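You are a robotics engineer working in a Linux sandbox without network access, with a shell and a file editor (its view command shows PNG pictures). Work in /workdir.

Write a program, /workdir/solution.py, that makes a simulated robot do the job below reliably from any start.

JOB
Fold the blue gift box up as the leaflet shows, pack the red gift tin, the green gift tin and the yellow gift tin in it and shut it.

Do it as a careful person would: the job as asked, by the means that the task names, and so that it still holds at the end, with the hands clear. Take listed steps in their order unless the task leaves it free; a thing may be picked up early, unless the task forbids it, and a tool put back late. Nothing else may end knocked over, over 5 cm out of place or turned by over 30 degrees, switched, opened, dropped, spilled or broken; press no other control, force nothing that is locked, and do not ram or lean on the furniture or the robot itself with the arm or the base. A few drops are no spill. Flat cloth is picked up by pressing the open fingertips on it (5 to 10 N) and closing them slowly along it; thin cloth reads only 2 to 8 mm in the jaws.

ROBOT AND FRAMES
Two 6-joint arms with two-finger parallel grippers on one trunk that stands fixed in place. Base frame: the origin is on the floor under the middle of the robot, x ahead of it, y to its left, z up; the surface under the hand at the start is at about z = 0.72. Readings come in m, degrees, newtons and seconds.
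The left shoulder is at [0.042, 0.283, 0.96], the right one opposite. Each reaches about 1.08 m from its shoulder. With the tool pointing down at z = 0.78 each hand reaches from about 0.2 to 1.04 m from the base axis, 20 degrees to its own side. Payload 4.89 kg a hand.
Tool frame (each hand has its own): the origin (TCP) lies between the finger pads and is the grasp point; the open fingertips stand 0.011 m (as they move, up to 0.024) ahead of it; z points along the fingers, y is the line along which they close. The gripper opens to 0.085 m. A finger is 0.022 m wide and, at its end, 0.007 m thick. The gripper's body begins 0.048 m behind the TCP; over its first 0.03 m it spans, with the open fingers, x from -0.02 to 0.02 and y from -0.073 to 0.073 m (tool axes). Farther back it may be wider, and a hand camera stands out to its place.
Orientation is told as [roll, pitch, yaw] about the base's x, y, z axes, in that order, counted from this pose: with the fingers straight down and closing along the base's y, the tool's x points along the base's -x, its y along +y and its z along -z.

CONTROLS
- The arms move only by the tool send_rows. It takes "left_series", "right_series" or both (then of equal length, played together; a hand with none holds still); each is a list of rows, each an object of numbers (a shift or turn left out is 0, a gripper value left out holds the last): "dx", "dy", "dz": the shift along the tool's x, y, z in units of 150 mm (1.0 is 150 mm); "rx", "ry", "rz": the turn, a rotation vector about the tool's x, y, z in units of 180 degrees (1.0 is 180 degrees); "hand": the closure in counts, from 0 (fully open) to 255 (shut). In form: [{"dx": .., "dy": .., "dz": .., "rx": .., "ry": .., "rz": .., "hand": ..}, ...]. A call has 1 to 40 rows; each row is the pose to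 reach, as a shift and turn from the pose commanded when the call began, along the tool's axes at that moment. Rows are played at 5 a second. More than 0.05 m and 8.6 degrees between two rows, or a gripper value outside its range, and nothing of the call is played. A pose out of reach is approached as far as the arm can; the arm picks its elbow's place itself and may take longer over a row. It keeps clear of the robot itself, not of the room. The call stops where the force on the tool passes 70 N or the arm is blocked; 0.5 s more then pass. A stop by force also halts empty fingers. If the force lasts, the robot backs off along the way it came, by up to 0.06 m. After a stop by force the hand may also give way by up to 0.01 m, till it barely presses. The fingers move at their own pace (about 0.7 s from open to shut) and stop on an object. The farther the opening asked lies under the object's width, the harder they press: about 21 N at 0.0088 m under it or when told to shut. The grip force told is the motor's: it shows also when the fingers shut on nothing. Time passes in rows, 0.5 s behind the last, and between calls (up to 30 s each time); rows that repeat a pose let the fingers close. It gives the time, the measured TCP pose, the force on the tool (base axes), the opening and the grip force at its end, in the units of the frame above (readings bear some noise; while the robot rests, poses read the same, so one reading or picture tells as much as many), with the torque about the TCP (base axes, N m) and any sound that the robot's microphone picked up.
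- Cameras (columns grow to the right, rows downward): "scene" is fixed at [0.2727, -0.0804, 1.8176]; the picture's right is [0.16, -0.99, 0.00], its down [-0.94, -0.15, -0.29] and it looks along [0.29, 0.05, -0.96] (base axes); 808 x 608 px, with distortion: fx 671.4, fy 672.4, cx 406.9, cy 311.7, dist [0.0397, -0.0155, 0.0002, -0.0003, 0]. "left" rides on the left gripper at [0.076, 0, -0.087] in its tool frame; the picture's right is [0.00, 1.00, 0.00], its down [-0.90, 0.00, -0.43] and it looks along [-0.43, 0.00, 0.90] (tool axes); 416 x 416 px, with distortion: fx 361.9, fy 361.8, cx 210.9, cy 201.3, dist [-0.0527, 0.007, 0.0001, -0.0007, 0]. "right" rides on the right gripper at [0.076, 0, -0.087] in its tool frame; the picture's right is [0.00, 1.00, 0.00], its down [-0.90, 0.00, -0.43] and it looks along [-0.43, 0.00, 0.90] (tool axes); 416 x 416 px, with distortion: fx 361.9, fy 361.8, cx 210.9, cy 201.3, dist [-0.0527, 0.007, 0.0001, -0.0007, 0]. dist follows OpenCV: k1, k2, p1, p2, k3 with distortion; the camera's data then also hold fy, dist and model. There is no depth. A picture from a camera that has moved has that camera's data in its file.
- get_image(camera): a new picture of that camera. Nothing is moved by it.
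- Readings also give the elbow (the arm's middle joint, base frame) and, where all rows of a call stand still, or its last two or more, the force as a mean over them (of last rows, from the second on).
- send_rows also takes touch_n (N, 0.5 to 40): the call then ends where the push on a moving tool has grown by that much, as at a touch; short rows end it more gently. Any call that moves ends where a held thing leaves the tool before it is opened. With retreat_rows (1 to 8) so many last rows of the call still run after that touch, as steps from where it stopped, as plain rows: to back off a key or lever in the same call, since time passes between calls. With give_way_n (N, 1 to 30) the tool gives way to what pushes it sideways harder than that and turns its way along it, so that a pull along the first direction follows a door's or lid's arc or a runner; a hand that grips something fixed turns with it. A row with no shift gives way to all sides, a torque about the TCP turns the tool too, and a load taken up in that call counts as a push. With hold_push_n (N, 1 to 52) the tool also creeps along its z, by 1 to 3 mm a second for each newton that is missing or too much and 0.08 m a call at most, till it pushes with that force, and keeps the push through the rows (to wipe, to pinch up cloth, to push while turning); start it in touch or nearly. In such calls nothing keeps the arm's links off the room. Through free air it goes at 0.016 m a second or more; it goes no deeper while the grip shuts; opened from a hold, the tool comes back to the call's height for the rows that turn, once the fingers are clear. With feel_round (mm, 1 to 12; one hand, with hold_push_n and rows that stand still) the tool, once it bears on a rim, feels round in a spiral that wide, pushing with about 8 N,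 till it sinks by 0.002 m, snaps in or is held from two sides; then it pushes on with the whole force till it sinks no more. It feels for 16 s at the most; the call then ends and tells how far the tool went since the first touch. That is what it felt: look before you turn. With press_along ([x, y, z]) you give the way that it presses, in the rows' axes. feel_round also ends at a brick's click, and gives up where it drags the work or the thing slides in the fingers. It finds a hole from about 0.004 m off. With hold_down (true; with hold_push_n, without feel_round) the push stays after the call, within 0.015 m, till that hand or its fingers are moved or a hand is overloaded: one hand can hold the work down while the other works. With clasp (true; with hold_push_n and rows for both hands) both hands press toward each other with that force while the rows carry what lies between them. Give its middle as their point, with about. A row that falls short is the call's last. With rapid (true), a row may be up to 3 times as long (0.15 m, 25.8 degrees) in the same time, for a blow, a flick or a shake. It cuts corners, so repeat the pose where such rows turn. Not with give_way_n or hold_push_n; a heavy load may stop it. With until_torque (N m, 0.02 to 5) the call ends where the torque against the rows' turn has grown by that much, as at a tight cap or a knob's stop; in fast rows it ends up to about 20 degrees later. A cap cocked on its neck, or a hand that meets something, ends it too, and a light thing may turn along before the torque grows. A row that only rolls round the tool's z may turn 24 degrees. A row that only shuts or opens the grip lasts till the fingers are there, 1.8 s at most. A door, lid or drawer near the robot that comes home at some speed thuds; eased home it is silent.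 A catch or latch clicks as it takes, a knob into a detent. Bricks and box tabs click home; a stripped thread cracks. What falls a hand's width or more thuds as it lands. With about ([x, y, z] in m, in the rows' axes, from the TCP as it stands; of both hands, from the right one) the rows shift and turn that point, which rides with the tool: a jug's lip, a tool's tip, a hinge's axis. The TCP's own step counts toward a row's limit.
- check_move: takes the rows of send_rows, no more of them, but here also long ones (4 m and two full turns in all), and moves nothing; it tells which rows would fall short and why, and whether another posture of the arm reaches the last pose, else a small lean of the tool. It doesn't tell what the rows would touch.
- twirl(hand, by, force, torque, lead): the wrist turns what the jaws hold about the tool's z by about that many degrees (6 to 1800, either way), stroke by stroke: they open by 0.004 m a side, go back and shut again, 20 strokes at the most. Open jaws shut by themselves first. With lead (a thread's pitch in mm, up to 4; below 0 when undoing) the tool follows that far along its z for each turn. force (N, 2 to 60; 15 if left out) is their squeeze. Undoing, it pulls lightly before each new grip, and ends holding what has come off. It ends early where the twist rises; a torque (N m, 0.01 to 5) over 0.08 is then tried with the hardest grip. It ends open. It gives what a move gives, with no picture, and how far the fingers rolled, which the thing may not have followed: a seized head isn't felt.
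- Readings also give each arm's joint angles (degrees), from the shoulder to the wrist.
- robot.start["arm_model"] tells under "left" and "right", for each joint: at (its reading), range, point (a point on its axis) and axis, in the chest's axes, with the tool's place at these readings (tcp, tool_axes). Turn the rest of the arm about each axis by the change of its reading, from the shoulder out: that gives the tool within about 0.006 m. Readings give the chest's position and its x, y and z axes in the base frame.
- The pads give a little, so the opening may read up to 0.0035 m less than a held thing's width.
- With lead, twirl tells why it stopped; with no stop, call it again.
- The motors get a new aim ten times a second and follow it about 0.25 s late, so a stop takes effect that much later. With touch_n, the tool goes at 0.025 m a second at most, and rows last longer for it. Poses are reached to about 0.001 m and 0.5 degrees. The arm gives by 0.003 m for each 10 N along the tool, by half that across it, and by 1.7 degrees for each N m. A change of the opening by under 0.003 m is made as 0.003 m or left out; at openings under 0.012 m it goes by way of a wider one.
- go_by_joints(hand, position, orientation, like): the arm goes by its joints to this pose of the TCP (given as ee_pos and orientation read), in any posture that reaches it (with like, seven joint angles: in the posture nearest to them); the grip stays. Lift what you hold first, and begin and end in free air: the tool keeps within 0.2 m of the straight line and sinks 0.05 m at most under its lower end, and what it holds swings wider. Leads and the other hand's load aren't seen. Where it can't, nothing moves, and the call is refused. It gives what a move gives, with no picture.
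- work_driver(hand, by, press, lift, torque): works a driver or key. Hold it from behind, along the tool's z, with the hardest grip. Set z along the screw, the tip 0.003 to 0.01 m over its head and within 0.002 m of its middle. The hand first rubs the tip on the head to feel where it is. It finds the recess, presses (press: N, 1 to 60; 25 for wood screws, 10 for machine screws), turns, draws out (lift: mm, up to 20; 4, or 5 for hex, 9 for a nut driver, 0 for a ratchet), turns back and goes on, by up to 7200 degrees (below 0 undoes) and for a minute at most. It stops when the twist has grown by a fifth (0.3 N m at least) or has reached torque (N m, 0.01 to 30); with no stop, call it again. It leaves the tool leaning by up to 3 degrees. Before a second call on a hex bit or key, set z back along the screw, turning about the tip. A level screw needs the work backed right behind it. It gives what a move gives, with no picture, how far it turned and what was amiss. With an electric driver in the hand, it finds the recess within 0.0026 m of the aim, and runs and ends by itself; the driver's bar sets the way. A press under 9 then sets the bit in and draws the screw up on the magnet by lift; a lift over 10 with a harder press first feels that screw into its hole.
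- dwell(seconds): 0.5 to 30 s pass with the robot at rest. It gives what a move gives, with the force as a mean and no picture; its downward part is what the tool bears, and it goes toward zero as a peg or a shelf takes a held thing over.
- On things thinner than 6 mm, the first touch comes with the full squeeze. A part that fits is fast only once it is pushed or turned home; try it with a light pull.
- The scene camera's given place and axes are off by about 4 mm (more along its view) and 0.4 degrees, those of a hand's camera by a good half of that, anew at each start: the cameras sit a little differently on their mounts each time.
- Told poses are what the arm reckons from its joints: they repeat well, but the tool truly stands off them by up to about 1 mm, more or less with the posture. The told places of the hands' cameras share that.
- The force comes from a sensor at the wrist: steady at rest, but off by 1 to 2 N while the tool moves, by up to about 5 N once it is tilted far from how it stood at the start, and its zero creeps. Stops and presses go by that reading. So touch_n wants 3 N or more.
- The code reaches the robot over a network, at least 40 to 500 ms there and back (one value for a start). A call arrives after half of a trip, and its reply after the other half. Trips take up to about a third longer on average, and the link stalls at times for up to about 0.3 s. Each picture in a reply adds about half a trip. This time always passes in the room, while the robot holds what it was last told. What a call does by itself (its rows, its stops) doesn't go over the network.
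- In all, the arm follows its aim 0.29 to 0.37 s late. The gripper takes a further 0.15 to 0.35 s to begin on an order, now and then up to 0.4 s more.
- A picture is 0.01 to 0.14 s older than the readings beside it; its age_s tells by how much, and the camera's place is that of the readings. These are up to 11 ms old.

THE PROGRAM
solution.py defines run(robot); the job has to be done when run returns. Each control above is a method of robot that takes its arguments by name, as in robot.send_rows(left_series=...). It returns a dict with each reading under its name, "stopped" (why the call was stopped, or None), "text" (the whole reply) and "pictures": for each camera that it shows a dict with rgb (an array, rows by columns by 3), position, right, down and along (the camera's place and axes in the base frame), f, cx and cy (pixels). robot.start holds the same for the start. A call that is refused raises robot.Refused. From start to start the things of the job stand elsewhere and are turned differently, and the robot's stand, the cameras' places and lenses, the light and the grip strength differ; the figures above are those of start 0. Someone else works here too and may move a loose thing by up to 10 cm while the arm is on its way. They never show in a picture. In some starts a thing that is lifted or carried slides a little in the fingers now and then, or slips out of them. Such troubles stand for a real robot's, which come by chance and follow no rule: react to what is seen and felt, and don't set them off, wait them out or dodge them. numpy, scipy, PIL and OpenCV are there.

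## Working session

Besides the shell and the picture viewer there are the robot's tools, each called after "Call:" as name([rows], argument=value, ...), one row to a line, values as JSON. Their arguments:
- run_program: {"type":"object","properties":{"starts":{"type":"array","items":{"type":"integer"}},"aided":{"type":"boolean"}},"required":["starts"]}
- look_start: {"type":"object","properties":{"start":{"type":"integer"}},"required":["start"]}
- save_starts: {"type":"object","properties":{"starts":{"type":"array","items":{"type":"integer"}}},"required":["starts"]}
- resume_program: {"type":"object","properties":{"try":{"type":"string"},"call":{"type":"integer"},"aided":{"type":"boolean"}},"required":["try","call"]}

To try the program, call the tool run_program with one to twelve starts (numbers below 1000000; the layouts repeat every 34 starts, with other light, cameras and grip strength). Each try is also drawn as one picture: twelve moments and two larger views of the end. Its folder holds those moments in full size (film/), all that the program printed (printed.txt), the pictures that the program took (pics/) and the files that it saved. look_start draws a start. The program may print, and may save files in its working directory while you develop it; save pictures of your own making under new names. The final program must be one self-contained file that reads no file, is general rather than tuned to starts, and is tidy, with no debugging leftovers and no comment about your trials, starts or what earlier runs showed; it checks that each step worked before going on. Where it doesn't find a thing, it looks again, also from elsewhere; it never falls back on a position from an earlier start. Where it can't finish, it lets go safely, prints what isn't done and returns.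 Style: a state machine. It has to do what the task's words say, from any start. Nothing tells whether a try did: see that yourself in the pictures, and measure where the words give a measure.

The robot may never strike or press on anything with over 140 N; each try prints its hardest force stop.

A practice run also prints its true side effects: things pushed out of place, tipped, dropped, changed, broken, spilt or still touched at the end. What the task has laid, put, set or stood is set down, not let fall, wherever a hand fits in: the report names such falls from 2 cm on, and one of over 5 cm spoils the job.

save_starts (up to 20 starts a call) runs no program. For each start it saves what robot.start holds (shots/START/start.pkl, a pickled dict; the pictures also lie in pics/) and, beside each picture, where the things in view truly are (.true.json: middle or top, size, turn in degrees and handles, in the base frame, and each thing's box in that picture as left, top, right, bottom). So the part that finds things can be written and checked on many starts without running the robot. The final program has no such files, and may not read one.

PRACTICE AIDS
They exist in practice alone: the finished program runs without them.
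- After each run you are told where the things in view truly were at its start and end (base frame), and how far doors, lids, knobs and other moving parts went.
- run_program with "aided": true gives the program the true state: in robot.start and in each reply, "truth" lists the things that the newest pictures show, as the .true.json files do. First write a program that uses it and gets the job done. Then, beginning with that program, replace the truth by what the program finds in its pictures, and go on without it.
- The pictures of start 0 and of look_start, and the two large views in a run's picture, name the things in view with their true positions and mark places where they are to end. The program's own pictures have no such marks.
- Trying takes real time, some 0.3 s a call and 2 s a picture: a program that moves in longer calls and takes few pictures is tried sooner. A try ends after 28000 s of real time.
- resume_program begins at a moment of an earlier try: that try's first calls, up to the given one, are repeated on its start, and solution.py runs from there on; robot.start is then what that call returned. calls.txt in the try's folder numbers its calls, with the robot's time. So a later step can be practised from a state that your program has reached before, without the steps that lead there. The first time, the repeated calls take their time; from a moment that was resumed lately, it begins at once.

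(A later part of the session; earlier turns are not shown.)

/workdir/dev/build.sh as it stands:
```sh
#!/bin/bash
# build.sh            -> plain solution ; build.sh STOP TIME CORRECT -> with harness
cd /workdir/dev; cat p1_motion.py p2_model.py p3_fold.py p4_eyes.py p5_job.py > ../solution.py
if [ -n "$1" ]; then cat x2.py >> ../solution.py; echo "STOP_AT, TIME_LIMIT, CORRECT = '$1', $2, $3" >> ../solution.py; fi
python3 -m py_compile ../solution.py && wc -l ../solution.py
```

Call:
resume_program(try="049_start132", call=272, aided=true)

```text
start 132: the program ran to its end; ended at 835 s after 50 calls; force stops 0; side effects: none; picture: runs/051_start132/film.png
truly, at the start (base frame, m): blue gift box middle [0.7, 0.001, 0.721], turned 2.0 degrees; red gift tin middle [0.615, -0.357, 0.731], turned -23.0 degrees; blue gift box inside top [0.699, 0.005, 0.722], turned 2.0 degrees; green gift tin middle [0.776, -0.444, 0.731], turned 65.0 degrees; yellow gift tin middle [0.535, 0.361, 0.731], turned -90.0 degrees; blue gift box left lid wing middle [0.567, 0.184, 0.721], turned to 0.0 degrees (shut 90.0, open 0.0); blue gift box left back ear middle [0.554, 0.088, 0.721], turned to 0.0 degrees (shut 90.0, open 0.0); blue gift box lid middle [0.694, 0.184, 0.721], turned to 0.0 degrees (shut 90.0, open 0.0); blue gift box left wall top middle [0.529, -0.004, 0.721], turned to 0.0 degrees (shut 90.0, open 0.0); blue gift box left outer wall middle [0.558, -0.003, 0.721], turned to 0.0 degrees (shut 90.0, open 0.0); blue gift box left inner wall middle [0.501, -0.005, 0.721], turned to 0.0 degrees (shut 90.0, open 0.0); blue gift box back wall middle [0.697, 0.093, 0.721], turned to -0.0 degrees (shut 90.0, open 0.0); blue gift box tuck flap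 middle [0.691, 0.272, 0.721], turned to 0.0 degrees (shut 90.0, open 0.0); blue gift box left front ear middle [0.56, -0.093, 0.721], turned to -0.0 degrees (shut 90.0, open 0.0); blue gift box right lid wing middle [0.821, 0.191, 0.721], turned to 0.0 degrees (shut 90.0, open 0.0); blue gift box front wall middle [0.702, -0.09, 0.721], turned to 0.0 degrees (shut 90.0, open 0.0)
truly, at the end (base frame, m): blue gift box left wall top middle [0.55, 0.116, 0.773], turned to 94.4 degrees (shut 90.0, open 0.0); blue gift box right wall top middle [0.555, -0.112, 0.773], turned to 79.7 degrees (shut 90.0, open 0.0); blue gift box right front ear middle [0.518, -0.112, 0.746], turned to 89.6 degrees (shut 90.0, open 0.0); blue gift box left lid wing middle [0.548, 0.109, 0.751], turned to 90.7 degrees (shut 90.0, open 0.0); blue gift box right lid wing middle [0.553, -0.106, 0.751], turned to 89.1 degrees (shut 90.0, open 0.0); blue gift box left outer wall middle [0.55, 0.118, 0.747], turned to 89.5 degrees (shut 90.0, open 0.0); blue gift box right outer wall middle [0.555, -0.114, 0.747], turned to 89.6 degrees (shut 90.0, open 0.0); blue gift box left inner wall middle [0.55, 0.113, 0.747], turned to 84.8 degrees (shut 90.0, open 0.0); blue gift box right inner wall middle [0.555, -0.109, 0.748], turned to 99.4 degrees (shut 90.0, open 0.0); blue gift box lid middle [0.553, 0.002, 0.771], turned to 91.1 degrees (shut 90.0, open 0.0); blue gift box front wall middle [0.487, 0.0, 0.747], turned to 89.3 degrees (shut 90.0, open 0.0); blue gift box tuck flap middle [0.489, 0.001, 0.746], turned to 88.4 degrees (shut 90.0, open 0.0); blue gift box back wall middle [0.619, 0.003, 0.747], turned to 90.7 degrees (shut 90.0, open 0.0)
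truly, parts that move: blue gift box left lid wing turns from 90 (shut) to 0 (open) degrees: 0 at the start, 0 to 90.8 on the way, 90.7 at the end; blue gift box left back ear turns from 90 (shut) to 0 (open) degrees: 0 at the start, 0 to 0 on the way, 0 at the end; blue gift box lid turns from 90 (shut) to 0 (open) degrees: 0 at the start, -75.6 to 91.1 on the way, 91.1 at the end; blue gift box left wall top turns from 90 (shut) to 0 (open) degrees: 0 at the start, 0 to 94.5 on the way, 94.4 at the end; blue gift box left outer wall turns from 90 (shut) to 0 (open) degrees: 0 at the start, 0 to 89.5 on the way, 89.5 at the end; blue gift box left inner wall turns from 90 (shut) to 0 (open) degrees: 0 at the start, 0 to 84.8 on the way, 84.8 at the end; blue gift box back wall turns from 90 (shut) to 0 (open) degrees: -0 at the start, -0 to 91.5 on the way, 90.7 at the end; blue gift box tuck flap turns from 90 (shut) to 0 (open) degrees: 0 at the start, -32.9 to 137.2 on the way, 88.4 at the end
press_lid ['red', 'green', 'yellow']
```

```bash
cd /workdir; d=$(ls -d runs/0* | tail -1); echo $d; cat $d/log.txt | cut -c1-200 | head -50; cp dev/old/solution_037.py solution.py
```

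```text
runs/051_start132
   print says 56.0
  L1 follow 1s sup 586/810 err 0.3 -0.5 -0.1 | rw=89 lw=91 flap=8 rt=80 lt=94 lo=90 ro=90 ri=99 li=85 lid=54 front=90 back=91 x=544 | MISS rt+14 ri-14
> shut #8 t=742 F=1
> fold_flap #8 t=742 F=0
   S0 pinch_lid rF=[2, 1, 2] w=2 flap=11 lid=54 rw=89 front=90 rt=80 ri=99 ro=90 lw=91 back=91 lt=94 li=85 lo=90 x=544 y=1 turn=1
   S1 fold_flap rF=[1, -1, 3] w=2 flap=137 lid=-76 back=88
   S2 fold_flap rF=[2, -1, 2] w=2 flap=74 lid=-21 back=91 x=549
   S3 fold_flap rF=[2, 0, 2] w=30 flap=73 lid=-28
   S4 fold_flap rF=[2, 0, 1] w=30
  L2 follow 3s sup 646/1004 err 0.7 0.3 -0.1 | flap=73 lid=-28 x=549 | MISS rt+14 ri-14
> fold_flap #23 t=781 F=6
> shut #23 t=781 F=0
   S5 shut_lid rF=[0, 0, 0] w=84
   S6 shut_lid rF=[2, 0, 1] w=85 lid=58
   S7 shut_lid lF=[0, 0, 0] w=0
   S8 shut_lid rF=[-1, 0, 1] w=36 flap=110 lid=64 x=553
   S9 shut_lid rF=[1, 1, 2] w=40 flap=98 lid=79
   S10 shut_lid rF=[0, 0, 2] w=66 flap=91 lid=89
   S11 shut_lid lF=[0, 0, -1] w=0 rF=[1, 0, 0] w=66
   print says 90.0
> press_lid #41 t=824 F=2
   print says 91.0
Done: the box is folded, packed and shut.
cpu 7
```

```bash
cd /workdir/dev; ./build.sh; python3 lint.py; mkdir -p old/v52; cp p[1-5]_*.py old/v52/; cp ../solution.py old/solution_052.py; diff old/solution_037.py ../solution.py
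```

```text
1441 ../solution.py
[]
596,597c596,598
<     def shut_lid(self):
<         """The right hand lowers the lid and tucks its flap in behind the front wall; the left one backs the box."""
---
>     def shut_lid(self, lid):
>         """The right hand lowers the lid and tucks its flap in behind the front wall; the left one backs the box.
>         The stroke stops where a wing or the flap catches."""
624,625c625,627
<         arms.move(RIGHT, raised(lowering(142), 110, FAST), lowering(142, STEADY), *map(lowering, sweep(136, 60, 6)))
<         arms.move(RIGHT, *map(lowering, sweep(60, 30, 5)))
---
>         first = max(lid + 17, 60)
>         arms.move(RIGHT, raised(lowering(first), 110, FAST), raised(lowering(first), 40, STEADY))
>         arms.move(RIGHT, *map(lowering, sweep(first, 30, 6)), touch_n=12)
628,629c630,632
<         arms.move(RIGHT, *[tucking(30, 72)] * 2, tucking(29, 85), tucking(28, 97), *[tucking(27, 108)] * 2)
<         arms.move(RIGHT, tucking(22, 108), tucking(17, 106, 24), tucking(13, 101, 19), *[tucking(10, 96, 14)] * 2)
---
>         arms.move(RIGHT, *[tucking(30, 72)] * 2, tucking(29, 88), tucking(28, 103), *[tucking(27, 118)] * 2)
>         arms.move(RIGHT, tucking(22, 118), tucking(17, 115, 24), tucking(13, 106, 19), *[tucking(10, 98, 14)] * 2,
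>                   touch_n=12)
632c635
<                  RIGHT: [arms.like(RIGHT, dz=20), arms.like(RIGHT, z=100)]})
---
>                  RIGHT: [arms.like(RIGHT, dz=20), arms.like(RIGHT, z=180, pace=25)]})
638c641
<         self.arms.move(RIGHT, over(95, 30), over(64, 10), *[over(46, 3)] * 2)
---
>         self.arms.move(RIGHT, over(120, FAST), over(64, 10), *[over(46, 3)] * 2)
1359,1360d1361
<         if not self.ready(PACKING_V, self.pack, 30 if self.packed else 12):
<             return self.slide
1361a1363
>         ready = self.ready(PACKING_V, self.pack, 12)
1362a1365,1366
>         if not (ready or self.packed or moves.in_box(tin)):         # only the empty box can be slid
>             return self.slide
1408a1413,1422
>     def lid_down(self, least):
>         """Whether the lid has come down by that angle and stays there, as it does only with its flap tucked in."""
>         lid = lid_by_print(self.look(self.moves.watch), self.known)
>         if lid and lid > least:
>             return True
>         if lid:
>             self.expect({"lid": lid}, span("flap", 0, 110))
>         self.follow()
>         return False
> 
1410d1423
<         """Shuts the lid. It stays down only with its flap tucked in, so its angle tells that the box is shut."""
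1413,1414c1426,1435
<         self.expect({"lid": 90, "flap": 89, "back": 90}, span("lid", -40, 92))
<         self.moves.shut_lid()
---
>         lid = self.lid_angle()
>         if self.known["flap"] < 35 and lid > 20:
>             return self.fold_flap
>         self.expect({"lid": 90, "flap": 89, "back": 90}, span("lid", -40, 92), span("flap", 0, 110))
>         self.moves.shut_lid(lid)
>         return self.press_lid if self.lid_down(78) else self.shut
> 
>     def press_lid(self):
>         if not self.pictures:
>             self.follow()
1416,1422c1437
<         lid = lid_by_print(self.look(self.moves.watch), self.known)
<         if lid and lid > 87:
<             return None
<         if lid:
<             self.expect({"lid": lid, "flap": 60})
<         self.follow()
<         return self.shut
---
>         return None if self.lid_down(87) else self.shut
```

Call:
run_program(starts=[340,343,347,352,353,354,357,363,364,366,370,372])

```text
start 340: the program ran to its end; ended at 633 s after 238 calls; force stops 0; side effects: none; picture: runs/052_start340/film.png
truly, at the start (base frame, m): blue gift box middle [0.613, -0.055, 0.721], turned -76.0 degrees; red gift tin middle [0.566, -0.266, 0.733], turned -50.0 degrees; blue gift box inside top [0.616, -0.055, 0.722], turned -76.0 degrees; green gift tin middle [0.736, -0.374, 0.731], turned 156.0 degrees; yellow gift tin middle [0.708, 0.373, 0.731], turned 127.0 degrees; blue gift box right front ear middle [0.558, -0.216, 0.721], turned to -0.0 degrees (shut 90.0, open 0.0); blue gift box right inner wall middle [0.66, -0.248, 0.721], turned to 0.0 degrees (shut 90.0, open 0.0); blue gift box right wall top middle [0.653, -0.221, 0.721], turned to 0.0 degrees (shut 90.0, open 0.0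); blue gift box right outer wall middle [0.646, -0.193, 0.721], turned to -0.0 degrees (shut 90.0, open 0.0); blue gift box left back ear middle [0.667, 0.105, 0.721], turned to 0.0 degrees (shut 90.0, open 0.0); blue gift box left inner wall middle [0.566, 0.137, 0.721], turned to -0.0 degrees (shut 90.0, open 0.0); blue gift box left lid wing middle [0.763, 0.112, 0.721], turned to 0.0 degrees (shut 90.0, open 0.0); blue gift box left wall top middle [0.572, 0.11, 0.721], turned to -0.0 degrees (shut 90.0, open 0.0); blue gift box front wall middle [0.523, -0.077, 0.721], turned to -0.0 degrees (shut 90.0, open 0.0); blue gift box left outer wall middle [0.579, 0.082, 0.721], turned to -0.0 degrees (shut 90.0, open 0.0); blue gift box right back ear middle [0.734, -0.173, 0.721], turned to 0.0 degrees (shut 90.0, open 0.0)
truly, at the end (base frame, m): blue gift box middle [0.552, 0.0, 0.721], turned -90.0 degrees; blue gift box right wall top middle [0.552, -0.113, 0.773], turned to 90.3 degrees (shut 90.0, open 0.0); blue gift box left wall top middle [0.552, 0.114, 0.773], turned to 93.3 degrees (shut 90.0, open 0.0); blue gift box right front ear middle [0.515, -0.113, 0.746], turned to 89.6 degrees (shut 90.0, open 0.0); blue gift box right lid wing middle [0.549, -0.107, 0.751], turned to 90.0 degrees (shut 90.0, open 0.0); blue gift box left lid wing middle [0.549, 0.108, 0.751], turned to 88.8 degrees (shut 90.0, open 0.0); blue gift box right outer wall middle [0.552, -0.116, 0.747], turned to 89.5 degrees (shut 90.0, open 0.0); blue gift box left outer wall middle [0.552, 0.116, 0.747], turned to 89.5 degrees (shut 90.0, open 0.0); blue gift box right inner wall middle [0.552, -0.11, 0.747], turned to 88.9 degrees (shut 90.0, open 0.0); blue gift box left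 inner wall middle [0.552, 0.111, 0.747], turned to 85.9 degrees (shut 90.0, open 0.0); blue gift box lid middle [0.552, 0.0, 0.771], turned to 90.6 degrees (shut 90.0, open 0.0); blue gift box front wall middle [0.485, 0.0, 0.747], turned to 89.2 degrees (shut 90.0, open 0.0); blue gift box tuck flap middle [0.487, 0.0, 0.746], turned to 88.9 degrees (shut 90.0, open 0.0); blue gift box back wall middle [0.617, 0.0, 0.747], turned to 91.2 degrees (shut 90.0, open 0.0)
truly, parts that move: blue gift box right front ear turns from 90 (shut) to 0 (open) degrees: -0 at the start, -70.3 to 147.8 on the way, 89.6 at the end; blue gift box right inner wall turns from 90 (shut) to 0 (open) degrees: 0 at the start, -0.2 to 138.3 on the way, 88.9 at the end; blue gift box right wall top turns from 90 (shut) to 0 (open) degrees: 0 at the start, 0 to 95.2 on the way, 90.3 at the end; blue gift box right outer wall turns from 90 (shut) to 0 (open) degrees: -0 at the start, -0.1 to 92.2 on the way, 89.5 at the end; blue gift box left back ear turns from 90 (shut) to 0 (open) degrees: 0 at the start, -21.8 to 143 on the way, 89.6 at the end; blue gift box left inner wall turns from 90 (shut) to 0 (open) degrees: -0 at the start, -0 to 137.5 on the way, 85.9 at the end; blue gift box left lid wing turns from 90 (shut) to 0 (open) degrees: 0 at the start, 0 to 169.5 on the way, 88.8 at the end; blue gift box left wall top turns from 90 (shut) to 0 (open) degrees: -0 at the start, -0 to 94.9 on the way, 93.3 at the end
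Done: the box is folded, packed and shut.

start 343: the program ran to its end; ended at 697 s after 267 calls; force stops 0; side effects: none; picture: runs/052_start343/film.png
truly, at the start (base frame, m): blue gift box middle [0.753, 0.046, 0.721], turned 169.0 degrees; red gift tin middle [0.806, -0.318, 0.731], turned -173.0 degrees; blue gift box inside top [0.752, 0.042, 0.722], turned 169.0 degrees; green gift tin middle [0.604, -0.279, 0.731], turned 17.0 degrees; yellow gift tin middle [0.829, 0.396, 0.731], turned -27.0 degrees; blue gift box tuck flap middle [0.701, -0.22, 0.721], turned to 0.0 degrees (shut 90.0, open 0.0); blue gift box right front ear middle [0.63, 0.162, 0.721], turned to -0.0 degrees (shut 90.0, open 0.0); blue gift box lid middle [0.718, -0.133, 0.721], turned to 0.0 degrees (shut 90.0, open 0.0); blue gift box right inner wall middle [0.559, 0.084, 0.721], turned to 0.0 degrees (shut 90.0, open 0.0); blue gift box right lid wing middle [0.593, -0.112, 0.721], turned to 0.0 degrees (shut 90.0, open 0.0); blue gift box right wall top middle [0.586, 0.079, 0.721], turned to 0.0 degrees (shut 90.0, open 0.0); blue gift box right outer wall middle [0.614, 0.073, 0.721], turned to 0.0 degrees (shut 90.0, open 0.0); blue gift box left lid wing middle [0.842, -0.161, 0.721], turned to 0.0 degrees (shut 90.0, open 0.0); blue gift box front wall middle [0.771, 0.136, 0.721], turned to 0.0 degrees (shut 90.0, open 0.0); blue gift box back wall middle [0.735, -0.044, 0.721], turned to -0.0 degrees (shut 90.0, open 0.0); leaflet middle [1.05, -0.347, 0.844], turned -92.0 degrees
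truly, at the end (base frame, m): blue gift box right wall top middle [0.6, -0.115, 0.773], turned to 90.9 degrees (shut 90.0, open 0.0); blue gift box left wall top middle [0.603, 0.113, 0.773], turned to 94.0 degrees (shut 90.0, open 0.0); blue gift box right lid wing middle [0.597, -0.109, 0.751], turned to 89.1 degrees (shut 90.0, open 0.0); blue gift box left lid wing middle [0.601, 0.107, 0.751], turned to 88.8 degrees (shut 90.0, open 0.0); blue gift box right outer wall middle [0.6, -0.117, 0.747], turned to 89.5 degrees (shut 90.0, open 0.0); blue gift box left outer wall middle [0.604, 0.115, 0.747], turned to 89.5 degrees (shut 90.0, open 0.0); blue gift box right inner wall middle [0.6, -0.112, 0.747], turned to 88.3 degrees (shut 90.0, open 0.0); blue gift box left inner wall middle [0.603, 0.11, 0.747], turned to 85.2 degrees (shut 90.0, open 0.0); blue gift box lid middle [0.602, -0.001, 0.771], turned to 90.5 degrees (shut 90.0, open 0.0); blue gift box front wall middle [0.535, 0.0, 0.747], turned to 89.2 degrees (shut 90.0, open 0.0); blue gift box tuck flap middle [0.537, 0.0, 0.746], turned to 89.0 degrees (shut 90.0, open 0.0); blue gift box back wall middle [0.667, -0.002, 0.747], turned to 91.3 degrees (shut 90.0, open 0.0)
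truly, parts that move: blue gift box tuck flap turns from 90 (shut) to 0 (open) degrees: 0 at the start, 0 to 137.7 on the way, 89 at the end; blue gift box right front ear turns from 90 (shut) to 0 (open) degrees: -0 at the start, -71.1 to 146.7 on the way, 89.6 at the end; blue gift box lid turns from 90 (shut) to 0 (open) degrees: 0 at the start, -75.8 to 90.7 on the way, 90.5 at the end; blue gift box right inner wall turns from 90 (shut) to 0 (open) degrees: 0 at the start, 0 to 135.3 on the way, 88.3 at the end; blue gift box right lid wing turns from 90 (shut) to 0 (open) degrees: 0 at the start, -0.9 to 171 on the way, 89.1 at the end; blue gift box right wall top turns from 90 (shut) to 0 (open) degrees: 0 at the start, 0 to 95.4 on the way, 90.9 at the end; blue gift box right outer wall turns from 90 (shut) to 0 (open) degrees: 0 at the start, -0.1 to 91 on the way, 89.5 at the end; blue gift box left lid wing turns from 90 (shut) to 0 (open) degrees: 0 at the start, 0 to 167.2 on the way, 88.8 at the end
Done: the box is folded, packed and shut.

start 347: the program ran to its end; ended at 701 s after 272 calls; force stops 0; side effects: none; picture: runs/052_start347/film.png
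truly, at the start (base frame, m): blue gift box middle [0.609, -0.164, 0.721], turned -94.0 degrees; red gift tin middle [0.648, -0.417, 0.732], turned 116.0 degrees; blue gift box inside top [0.613, -0.164, 0.722], turned -94.0 degrees; green gift tin middle [0.819, -0.331, 0.733], turned 54.0 degrees; yellow gift tin middle [0.862, 0.238, 0.731], turned 88.0 degrees; blue gift box left inner wall middle [0.624, 0.034, 0.721], turned to -0.0 degrees (shut 90.0, open 0.0); blue gift box left front ear middle [0.529, -0.014, 0.721], turned to -0.0 degrees (shut 90.0, open 0.0); blue gift box left wall top middle [0.622, 0.006, 0.721], turned to -0.0 degrees (shut 90.0, open 0.0); blue gift box left outer wall middle [0.62, -0.022, 0.721], turned to 0.0 degrees (shut 90.0, open 0.0); blue gift box left back ear middle [0.71, -0.028, 0.721], turned to 0.0 degrees (shut 90.0, open 0.0); blue gift box front wall middle [0.517, -0.156, 0.721], turned to -0.0 degrees (shut 90.0, open 0.0); blue gift box right inner wall middle [0.593, -0.361, 0.721], turned to -0.0 degrees (shut 90.0, open 0.0); blue gift box right front ear middle [0.507, -0.299, 0.721], turned to -0.0 degrees (shut 90.0, open 0.0); blue gift box right wall top middle [0.595, -0.333, 0.721], turned to -0.0 degrees (shut 90.0, open 0.0); blue gift box right outer wall middle [0.597, -0.305, 0.721], turned to -0.0 degrees (shut 90.0, open 0.0); blue gift box left lid wing middle [0.804, -0.051, 0.721], turned to 0.0 degrees (shut 90.0, open 0.0)
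truly, at the end (base frame, m): blue gift box middle [0.597, 0.001, 0.721], turned -92.0 degrees; blue gift box right wall top middle [0.593, -0.113, 0.773], turned to 89.5 degrees (shut 90.0, open 0.0); blue gift box left wall top middle [0.6, 0.114, 0.773], turned to 95.5 degrees (shut 90.0, open 0.0); blue gift box right lid wing middle [0.591, -0.107, 0.751], turned to 89.8 degrees (shut 90.0, open 0.0); blue gift box right outer wall middle [0.593, -0.115, 0.747], turned to 89.5 degrees (shut 90.0, open 0.0); blue gift box left lid wing middle [0.597, 0.109, 0.751], turned to 88.8 degrees (shut 90.0, open 0.0); blue gift box right inner wall middle [0.594, -0.11, 0.747], turned to 89.7 degrees (shut 90.0, open 0.0); blue gift box left outer wall middle [0.6, 0.117, 0.747], turned to 89.5 degrees (shut 90.0, open 0.0); blue gift box left inner wall middle [0.6, 0.111, 0.747], turned to 83.7 degrees (shut 90.0, open 0.0); blue gift box lid middle [0.597, 0.001, 0.771], turned to 90.7 degrees (shut 90.0, open 0.0); blue gift box front wall middle [0.53, 0.003, 0.747], turned to 89.2 degrees (shut 90.0, open 0.0); blue gift box tuck flap middle [0.533, 0.002, 0.746], turned to 88.8 degrees (shut 90.0, open 0.0); blue gift box back wall middle [0.662, -0.001, 0.747], turned to 91.1 degrees (shut 90.0, open 0.0)
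truly, parts that move: blue gift box left inner wall turns from 90 (shut) to 0 (open) degrees: -0 at the start, -0.5 to 137 on the way, 83.7 at the end; blue gift box left front ear turns from 90 (shut) to 0 (open) degrees: -0 at the start, -64 to 147.2 on the way, 89.6 at the end; blue gift box left wall top turns from 90 (shut) to 0 (open) degrees: -0 at the start, -0 to 96.5 on the way, 95.5 at the end; blue gift box left outer wall turns from 90 (shut) to 0 (open) degrees: 0 at the start, 0 to 90.6 on the way, 89.5 at the end; blue gift box left back ear turns from 90 (shut) to 0 (open) degrees: 0 at the start, -23.7 to 142.9 on the way, 89.6 at the end; blue gift box front wall turns from 90 (shut) to 0 (open) degrees: -0 at the start, -0 to 160.9 on the way, 89.2 at the end; blue gift box right inner wall turns from 90 (shut) to 0 (open) degrees: -0 at the start, -0 to 137.9 on the way, 89.7 at the end; blue gift box right front ear turns from 90 (shut) to 0 (open) degrees: -0 at the start, -64 to 150.5 on the way, 89.6 at the end
Done: the box is folded, packed and shut.

start 352: the program ran to its end; ended at 677 s after 252 calls; force stops 0; side effects: none; picture: runs/052_start352/film.png
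truly, at the start (base frame, m): blue gift box middle [0.61, 0.091, 0.721], turned -62.0 degrees; red gift tin middle [0.553, -0.319, 0.731], turned 20.0 degrees; blue gift box inside top [0.613, 0.093, 0.722], turned -62.0 degrees; green gift tin middle [0.762, -0.266, 0.731], turned 68.0 degrees; yellow gift tin middle [0.574, 0.365, 0.731], turned -45.0 degrees; blue gift box left outer wall middle [0.543, 0.217, 0.721], turned to 0.0 degrees (shut 90.0, open 0.0); blue gift box left wall top middle [0.53, 0.242, 0.721], turned to 0.0 degrees (shut 90.0, open 0.0); blue gift box left front ear middle [0.463, 0.175, 0.721], turned to -0.0 degrees (shut 90.0, open 0.0); blue gift box left inner wall middle [0.517, 0.266, 0.721], turned to 0.0 degrees (shut 90.0, open 0.0); blue gift box left back ear middle [0.623, 0.26, 0.721], turned to 0.0 degrees (shut 90.0, open 0.0); blue gift box front wall middle [0.529, 0.048, 0.721], turned to 0.0 degrees (shut 90.0, open 0.0); blue gift box right front ear middle [0.596, -0.077, 0.721], turned to -0.0 degrees (shut 90.0, open 0.0); blue gift box back wall middle [0.691, 0.134, 0.721], turned to -0.0 degrees (shut 90.0, open 0.0); blue gift box left lid wing middle [0.715, 0.29, 0.721], turned to 0.0 degrees (shut 90.0, open 0.0); blue gift box right inner wall middle [0.702, -0.084, 0.721], turned to 0.0 degrees (shut 90.0, open 0.0); blue gift box right wall top middle [0.689, -0.059, 0.721], turned to 0.0 degrees (shut 90.0, open 0.0)
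truly, at the end (base frame, m): blue gift box right wall top middle [0.543, -0.115, 0.773], turned to 93.7 degrees (shut 90.0, open 0.0); blue gift box left wall top middle [0.551, 0.113, 0.773], turned to 94.4 degrees (shut 90.0, open 0.0); blue gift box right lid wing middle [0.54, -0.108, 0.751], turned to 90.4 degrees (shut 90.0, open 0.0); blue gift box left lid wing middle [0.548, 0.107, 0.751], turned to 88.8 degrees (shut 90.0, open 0.0); blue gift box right outer wall middle [0.543, -0.117, 0.747], turned to 89.5 degrees (shut 90.0, open 0.0); blue gift box right inner wall middle [0.543, -0.112, 0.747], turned to 85.5 degrees (shut 90.0, open 0.0); blue gift box left outer wall middle [0.551, 0.115, 0.747], turned to 89.5 degrees (shut 90.0, open 0.0); blue gift box left inner wall middle [0.551, 0.11, 0.747], turned to 84.8 degrees (shut 90.0, open 0.0); blue gift box lid middle [0.547, -0.001, 0.771], turned to 90.5 degrees (shut 90.0, open 0.0); blue gift box front wall middle [0.481, 0.002, 0.747], turned to 89.1 degrees (shut 90.0, open 0.0); blue gift box tuck flap middle [0.483, 0.001, 0.746], turned to 89.1 degrees (shut 90.0, open 0.0); blue gift box back wall middle [0.612, -0.003, 0.747], turned to 91.3 degrees (shut 90.0, open 0.0)
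truly, parts that move: blue gift box left outer wall turns from 90 (shut) to 0 (open) degrees: 0 at the start, 0 to 90.6 on the way, 89.5 at the end; blue gift box left wall top turns from 90 (shut) to 0 (open) degrees: 0 at the start, 0 to 95.9 on the way, 94.4 at the end; blue gift box left front ear turns from 90 (shut) to 0 (open) degrees: -0 at the start, -72 to 147 on the way, 89.6 at the end; blue gift box left inner wall turns from 90 (shut) to 0 (open) degrees: 0 at the start, 0 to 135.3 on the way, 84.8 at the end; blue gift box left back ear turns from 90 (shut) to 0 (open) degrees: 0 at the start, -25.3 to 146.4 on the way, 89.6 at the end; blue gift box front wall turns from 90 (shut) to 0 (open) degrees: 0 at the start, 0 to 162.5 on the way, 89.1 at the end; blue gift box right front ear turns from 90 (shut) to 0 (open) degrees: -0 at the start, -72 to 147.4 on the way, 89.6 at the end; blue gift box back wall turns from 90 (shut) to 0 (open) degrees: -0 at the start, -1 to 154.8 on the way, 91.3 at the end
Done: the box is folded, packed and shut.

start 353: the program ran to its end; ended at 652 s after 235 calls; force stops 0; side effects: none; picture: runs/052_start353/film.png
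truly, at the start (base frame, m): blue gift box middle [0.732, 0.013, 0.721], turned -172.0 degrees; red gift tin middle [0.645, -0.352, 0.731], turned 59.0 degrees; blue gift box inside top [0.733, 0.009, 0.722], turned -172.0 degrees; green gift tin middle [0.865, -0.357, 0.731], turned 138.0 degrees; yellow gift tin middle [0.809, 0.31, 0.731], turned 13.0 degrees; blue gift box right front ear middle [0.578, 0.082, 0.721], turned to -0.0 degrees (shut 90.0, open 0.0); blue gift box front wall middle [0.719, 0.104, 0.721], turned to 0.0 degrees (shut 90.0, open 0.0); blue gift box tuck flap middle [0.772, -0.255, 0.721], turned to 0.0 degrees (shut 90.0, open 0.0); blue gift box right outer wall middle [0.592, -0.008, 0.721], turned to 0.0 degrees (shut 90.0, open 0.0); blue gift box right lid wing middle [0.634, -0.19, 0.721], turned to 0.0 degrees (shut 90.0, open 0.0); blue gift box right wall top middle [0.564, -0.012, 0.721], turned to -0.0 degrees (shut 90.0, open 0.0); blue gift box right inner wall middle [0.536, -0.016, 0.721], turned to -0.0 degrees (shut 90.0, open 0.0); blue gift box lid middle [0.759, -0.168, 0.721], turned to 0.0 degrees (shut 90.0, open 0.0); blue gift box left front ear middle [0.86, 0.124, 0.721], turned to -0.0 degrees (shut 90.0, open 0.0); blue gift box right back ear middle [0.604, -0.097, 0.721], turned to 0.0 degrees (shut 90.0, open 0.0); blue gift box back wall middle [0.746, -0.078, 0.721], turned to -0.0 degrees (shut 90.0, open 0.0)
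truly, at the end (base frame, m): blue gift box right wall top middle [0.652, -0.111, 0.773], turned to 92.0 degrees (shut 90.0, open 0.0); blue gift box left wall top middle [0.649, 0.117, 0.773], turned to 94.0 degrees (shut 90.0, open 0.0); blue gift box right front ear middle [0.615, -0.111, 0.746], turned to 89.6 degrees (shut 90.0, open 0.0); blue gift box right lid wing middle [0.649, -0.105, 0.751], turned to 88.8 degrees (shut 90.0, open 0.0); blue gift box left lid wing middle [0.647, 0.111, 0.751], turned to 88.8 degrees (shut 90.0, open 0.0); blue gift box right outer wall middle [0.652, -0.113, 0.747], turned to 89.5 degrees (shut 90.0, open 0.0); blue gift box left outer wall middle [0.649, 0.119, 0.747], turned to 89.5 degrees (shut 90.0, open 0.0); blue gift box right inner wall middle [0.652, -0.108, 0.747], turned to 87.2 degrees (shut 90.0, open 0.0); blue gift box left inner wall middle [0.649, 0.114, 0.747], turned to 85.2 degrees (shut 90.0, open 0.0); blue gift box lid middle [0.651, 0.003, 0.771], turned to 90.8 degrees (shut 90.0, open 0.0); blue gift box front wall middle [0.584, 0.002, 0.747], turned to 89.3 degrees (shut 90.0, open 0.0); blue gift box tuck flap middle [0.586, 0.002, 0.746], turned to 88.7 degrees (shut 90.0, open 0.0); blue gift box back wall middle [0.716, 0.004, 0.747], turned to 91.0 degrees (shut 90.0, open 0.0)
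truly, parts that move: blue gift box right front ear turns from 90 (shut) to 0 (open) degrees: -0 at the start, -67.7 to 148.6 on the way, 89.6 at the end; blue gift box front wall turns from 90 (shut) to 0 (open) degrees: 0 at the start, 0 to 161.6 on the way, 89.3 at the end; blue gift box tuck flap turns from 90 (shut) to 0 (open) degrees: 0 at the start, 0 to 137.9 on the way, 88.7 at the end; blue gift box right outer wall turns from 90 (shut) to 0 (open) degrees: 0 at the start, -0.1 to 91 on the way, 89.5 at the end; blue gift box right lid wing turns from 90 (shut) to 0 (open) degrees: 0 at the start, -0.8 to 170 on the way, 88.8 at the end; blue gift box right wall top turns from 90 (shut) to 0 (open) degrees: -0 at the start, -0 to 94.6 on the way, 92 at the end; blue gift box right inner wall turns from 90 (shut) to 0 (open) degrees: -0 at the start, -0 to 136.8 on the way, 87.2 at the end; blue gift box lid turns from 90 (shut) to 0 (open) degrees: 0 at the start, -76.2 to 91.1 on the way, 90.8 at the end
Done: the box is folded, packed and shut.

start 354: the program ran to its end; ended at 712 s after 284 calls; force stops 0; side effects: none; picture: runs/052_start354/film.png
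truly, at the start (base frame, m): blue gift box middle [0.663, -0.043, 0.721], turned -90.0 degrees; red gift tin middle [0.602, -0.263, 0.733], turned 112.0 degrees; blue gift box inside top [0.667, -0.043, 0.722], turned -90.0 degrees; green gift tin middle [0.786, -0.287, 0.731], turned -166.0 degrees; yellow gift tin middle [0.637, 0.415, 0.731], turned 34.0 degrees; blue gift box left inner wall middle [0.664, 0.155, 0.721], turned to -0.0 degrees (shut 90.0, open 0.0); blue gift box left wall top middle [0.663, 0.127, 0.721], turned to -0.0 degrees (shut 90.0, open 0.0); blue gift box left outer wall middle [0.663, 0.099, 0.721], turned to -0.0 degrees (shut 90.0, open 0.0); blue gift box left front ear middle [0.573, 0.1, 0.721], turned to 0.0 degrees (shut 90.0, open 0.0); blue gift box left back ear middle [0.754, 0.099, 0.721], turned to 0.0 degrees (shut 90.0, open 0.0); blue gift box right inner wall middle [0.662, -0.241, 0.721], turned to -0.0 degrees (shut 90.0, open 0.0); blue gift box right wall top middle [0.662, -0.213, 0.721], turned to -0.0 degrees (shut 90.0, open 0.0); blue gift box right outer wall middle [0.662, -0.185, 0.721], turned to -0.0 degrees (shut 90.0, open 0.0); blue gift box right back ear middle [0.752, -0.186, 0.721], turned to 0.0 degrees (shut 90.0, open 0.0); blue gift box left lid wing middle [0.85, 0.083, 0.721], turned to 0.0 degrees (shut 90.0, open 0.0); blue gift box right front ear middle [0.571, -0.185, 0.721], turned to -0.0 degrees (shut 90.0, open 0.0)
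truly, at the end (base frame, m): blue gift box right wall top middle [0.596, -0.113, 0.773], turned to 91.7 degrees (shut 90.0, open 0.0); blue gift box left wall top middle [0.601, 0.114, 0.773], turned to 95.4 degrees (shut 90.0, open 0.0); blue gift box right lid wing middle [0.593, -0.107, 0.751], turned to 89.7 degrees (shut 90.0, open 0.0); blue gift box left lid wing middle [0.598, 0.108, 0.751], turned to 89.0 degrees (shut 90.0, open 0.0); blue gift box right outer wall middle [0.596, -0.116, 0.747], turned to 89.5 degrees (shut 90.0, open 0.0); blue gift box left outer wall middle [0.601, 0.116, 0.747], turned to 89.5 degrees (shut 90.0, open 0.0); blue gift box right inner wall middle [0.596, -0.11, 0.747], turned to 87.5 degrees (shut 90.0, open 0.0); blue gift box left inner wall middle [0.601, 0.111, 0.747], turned to 83.7 degrees (shut 90.0, open 0.0); blue gift box lid middle [0.598, 0.0, 0.771], turned to 90.7 degrees (shut 90.0, open 0.0); blue gift box front wall middle [0.532, 0.002, 0.747], turned to 89.2 degrees (shut 90.0, open 0.0); blue gift box tuck flap middle [0.534, 0.002, 0.746], turned to 88.8 degrees (shut 90.0, open 0.0); blue gift box back wall middle [0.664, -0.001, 0.747], turned to 91.1 degrees (shut 90.0, open 0.0)
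truly, parts that move: blue gift box left inner wall turns from 90 (shut) to 0 (open) degrees: -0 at the start, -0 to 135.7 on the way, 83.7 at the end; blue gift box left wall top turns from 90 (shut) to 0 (open) degrees: -0 at the start, -0 to 96.3 on the way, 95.4 at the end; blue gift box left outer wall turns from 90 (shut) to 0 (open) degrees: -0 at the start, -0 to 90.6 on the way, 89.5 at the end; blue gift box left front ear turns from 90 (shut) to 0 (open) degrees: 0 at the start, -70.5 to 147.1 on the way, 89.6 at the end; blue gift box left back ear turns from 90 (shut) to 0 (open) degrees: 0 at the start, -23.8 to 143 on the way, 89.6 at the end; blue gift box right inner wall turns from 90 (shut) to 0 (open) degrees: -0 at the start, -0.1 to 138.2 on the way, 87.5 at the end; blue gift box right wall top turns from 90 (shut) to 0 (open) degrees: -0 at the start, -0 to 95.2 on the way, 91.7 at the end; blue gift box right outer wall turns from 90 (shut) to 0 (open) degrees: -0 at the start, -0.1 to 91.6 on the way, 89.5 at the end
clear_tins: a move was stopped: stopped in row 5 (right hand): the force on the tool changed by as much as was asked; the commanded pose now lies on the row's line, as far along as the tool got
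pack: a move was stopped: stopped in row 11 (left hand): the held thing left the tool; the commanded pose is now the measured one
Done: the box is folded, packed and shut.

start 357: the program ran to its end; ended at 630 s after 228 calls; force stops 0; side effects: none; picture: runs/052_start357/film.png
truly, at the start (base frame, m): blue gift box middle [0.621, 0.07, 0.721], turned -84.0 degrees; red gift tin middle [0.573, -0.383, 0.731], turned -55.0 degrees; blue gift box inside top [0.625, 0.071, 0.722], turned -84.0 degrees; green gift tin middle [0.687, -0.215, 0.731], turned 40.0 degrees; yellow gift tin middle [0.502, 0.418, 0.731], turned -43.0 degrees; blue gift box left back ear middle [0.695, 0.222, 0.721], turned to 0.0 degrees (shut 90.0, open 0.0); blue gift box left wall top middle [0.602, 0.239, 0.721], turned to 0.0 degrees (shut 90.0, open 0.0); blue gift box left inner wall middle [0.599, 0.267, 0.721], turned to 0.0 degrees (shut 90.0, open 0.0); blue gift box left outer wall middle [0.605, 0.211, 0.721], turned to 0.0 degrees (shut 90.0, open 0.0); blue gift box left lid wing middle [0.792, 0.217, 0.721], turned to 0.0 degrees (shut 90.0, open 0.0); blue gift box left front ear middle [0.515, 0.202, 0.721], turned to -0.0 degrees (shut 90.0, open 0.0); blue gift box back wall middle [0.712, 0.08, 0.721], turned to -0.0 degrees (shut 90.0, open 0.0); blue gift box lid middle [0.803, 0.091, 0.721], turned to 0.0 degrees (shut 90.0, open 0.0); blue gift box right inner wall middle [0.643, -0.127, 0.721], turned to 0.0 degrees (shut 90.0, open 0.0); blue gift box front wall middle [0.53, 0.06, 0.721], turned to 0.0 degrees (shut 90.0, open 0.0); blue gift box right wall top middle [0.64, -0.099, 0.721], turned to 0.0 degrees (shut 90.0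, open 0.0)
truly, at the end (base frame, m): blue gift box right wall top middle [0.5, -0.113, 0.773], turned to 93.7 degrees (shut 90.0, open 0.0); blue gift box left wall top middle [0.502, 0.114, 0.773], turned to 93.6 degrees (shut 90.0, open 0.0); blue gift box right lid wing middle [0.497, -0.107, 0.751], turned to 88.8 degrees (shut 90.0, open 0.0); blue gift box left lid wing middle [0.5, 0.108, 0.751], turned to 88.8 degrees (shut 90.0, open 0.0); blue gift box right outer wall middle [0.5, -0.116, 0.747], turned to 89.5 degrees (shut 90.0, open 0.0); blue gift box left outer wall middle [0.502, 0.116, 0.747], turned to 89.5 degrees (shut 90.0, open 0.0); blue gift box right inner wall middle [0.5, -0.11, 0.747], turned to 85.5 degrees (shut 90.0, open 0.0); blue gift box left inner wall middle [0.502, 0.111, 0.747], turned to 85.6 degrees (shut 90.0, open 0.0); blue gift box lid middle [0.501, 0.0, 0.771], turned to 90.9 degrees (shut 90.0, open 0.0); blue gift box front wall middle [0.435, 0.001, 0.747], turned to 89.2 degrees (shut 90.0, open 0.0); blue gift box tuck flap middle [0.437, 0.001, 0.746], turned to 88.6 degrees (shut 90.0, open 0.0); blue gift box back wall middle [0.567, 0.0, 0.747], turned to 90.9 degrees (shut 90.0, open 0.0)
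truly, parts that move: blue gift box left back ear turns from 90 (shut) to 0 (open) degrees: 0 at the start, -25.6 to 145.3 on the way, 89.6 at the end; blue gift box left wall top turns from 90 (shut) to 0 (open) degrees: 0 at the start, 0 to 95.1 on the way, 93.6 at the end; blue gift box left inner wall turns from 90 (shut) to 0 (open) degrees: 0 at the start, 0 to 136.5 on the way, 85.6 at the end; blue gift box left outer wall turns from 90 (shut) to 0 (open) degrees: 0 at the start, 0 to 90.5 on the way, 89.5 at the end; blue gift box left lid wing turns from 90 (shut) to 0 (open) degrees: 0 at the start, 0 to 170.4 on the way, 88.8 at the end; blue gift box left front ear turns from 90 (shut) to 0 (open) degrees: -0 at the start, -71.5 to 147.6 on the way, 89.6 at the end; blue gift box back wall turns from 90 (shut) to 0 (open) degrees: -0 at the start, -1 to 155.1 on the way, 90.9 at the end; blue gift box lid turns from 90 (shut) to 0 (open) degrees: 0 at the start, -75.8 to 91 on the way, 90.9 at the end
Done: the box is folded, packed and shut.

start 363: the program ran to its end; ended at 619 s after 229 calls; force stops 0; side effects: none; picture: runs/052_start363/film.png
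truly, at the start (base frame, m): blue gift box middle [0.675, -0.124, 0.721], turned -67.0 degrees; red gift tin middle [0.616, -0.458, 0.731], turned 23.0 degrees; blue gift box inside top [0.679, -0.123, 0.722], turned -67.0 degrees; green gift tin middle [0.778, -0.401, 0.731], turned -97.0 degrees; yellow gift tin middle [0.588, 0.25, 0.731], turned 41.0 degrees; blue gift box right front ear middle [0.648, -0.291, 0.721], turned to -0.0 degrees (shut 90.0, open 0.0); blue gift box right inner wall middle [0.754, -0.306, 0.721], turned to 0.0 degrees (shut 90.0, open 0.0); blue gift box right wall top middle [0.743, -0.281, 0.721], turned to 0.0 degrees (shut 90.0, open 0.0); blue gift box right outer wall middle [0.731, -0.255, 0.721], turned to 0.0 degrees (shut 90.0, open 0.0); blue gift box left inner wall middle [0.597, 0.058, 0.721], turned to 0.0 degrees (shut 90.0, open 0.0); blue gift box left wall top middle [0.608, 0.032, 0.721], turned to 0.0 degrees (shut 90.0, open 0.0); blue gift box left outer wall middle [0.62, 0.006, 0.721], turned to 0.0 degrees (shut 90.0, open 0.0); blue gift box left front ear middle [0.536, -0.029, 0.721], turned to -0.0 degrees (shut 90.0, open 0.0); blue gift box front wall middle [0.591, -0.16, 0.721], turned to 0.0 degrees (shut 90.0, open 0.0); blue gift box left back ear middle [0.702, 0.043, 0.721], turned to 0.0 degrees (shut 90.0, open 0.0); blue gift box right back ear middle [0.815, -0.22, 0.721], turned to 0.0 degrees (shut 90.0, open 0.0)
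truly, at the end (base frame, m): blue gift box left wall top middle [0.55, 0.114, 0.773], turned to 94.2 degrees (shut 90.0, open 0.0); blue gift box right wall top middle [0.549, -0.113, 0.773], turned to 91.3 degrees (shut 90.0, open 0.0); blue gift box left lid wing middle [0.547, 0.108, 0.751], turned to 88.8 degrees (shut 90.0, open 0.0); blue gift box right lid wing middle [0.547, -0.108, 0.751], turned to 88.8 degrees (shut 90.0, open 0.0); blue gift box left outer wall middle [0.55, 0.116, 0.747], turned to 89.5 degrees (shut 90.0, open 0.0); blue gift box right outer wall middle [0.549, -0.116, 0.747], turned to 89.5 degrees (shut 90.0, open 0.0); blue gift box left inner wall middle [0.55, 0.111, 0.747], turned to 85.0 degrees (shut 90.0, open 0.0); blue gift box right inner wall middle [0.549, -0.111, 0.747], turned to 87.9 degrees (shut 90.0, open 0.0); blue gift box lid middle [0.55, 0.0, 0.771], turned to 90.7 degrees (shut 90.0, open 0.0); blue gift box front wall middle [0.483, 0.0, 0.747], turned to 89.2 degrees (shut 90.0, open 0.0); blue gift box tuck flap middle [0.485, 0.0, 0.746], turned to 88.8 degrees (shut 90.0, open 0.0); blue gift box back wall middle [0.615, 0.0, 0.747], turned to 91.1 degrees (shut 90.0, open 0.0)
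truly, parts that move: blue gift box right front ear turns from 90 (shut) to 0 (open) degrees: -0 at the start, -71.1 to 146.5 on the way, 89.6 at the end; blue gift box right inner wall turns from 90 (shut) to 0 (open) degrees: 0 at the start, 0 to 139.2 on the way, 87.9 at the end; blue gift box right wall top turns from 90 (shut) to 0 (open) degrees: 0 at the start, 0 to 94.6 on the way, 91.3 at the end; blue gift box right outer wall turns from 90 (shut) to 0 (open) degrees: 0 at the start, -0.1 to 90.6 on the way, 89.5 at the end; blue gift box left inner wall turns from 90 (shut) to 0 (open) degrees: 0 at the start, -0.3 to 129.4 on the way, 85 at the end; blue gift box left wall top turns from 90 (shut) to 0 (open) degrees: 0 at the start, 0 to 95.6 on the way, 94.2 at the end; blue gift box left outer wall turns from 90 (shut) to 0 (open) degrees: 0 at the start, 0 to 90.5 on the way, 89.5 at the end; blue gift box left front ear turns from 90 (shut) to 0 (open) degrees: -0 at the start, -71.1 to 148.4 on the way, 89.6 at the end
Done: the box is folded, packed and shut.

start 364: the program ran to its end; ended at 657 s after 238 calls; force stops 5, the hardest at 78 N; side effects: none; picture: runs/052_start364/film.png
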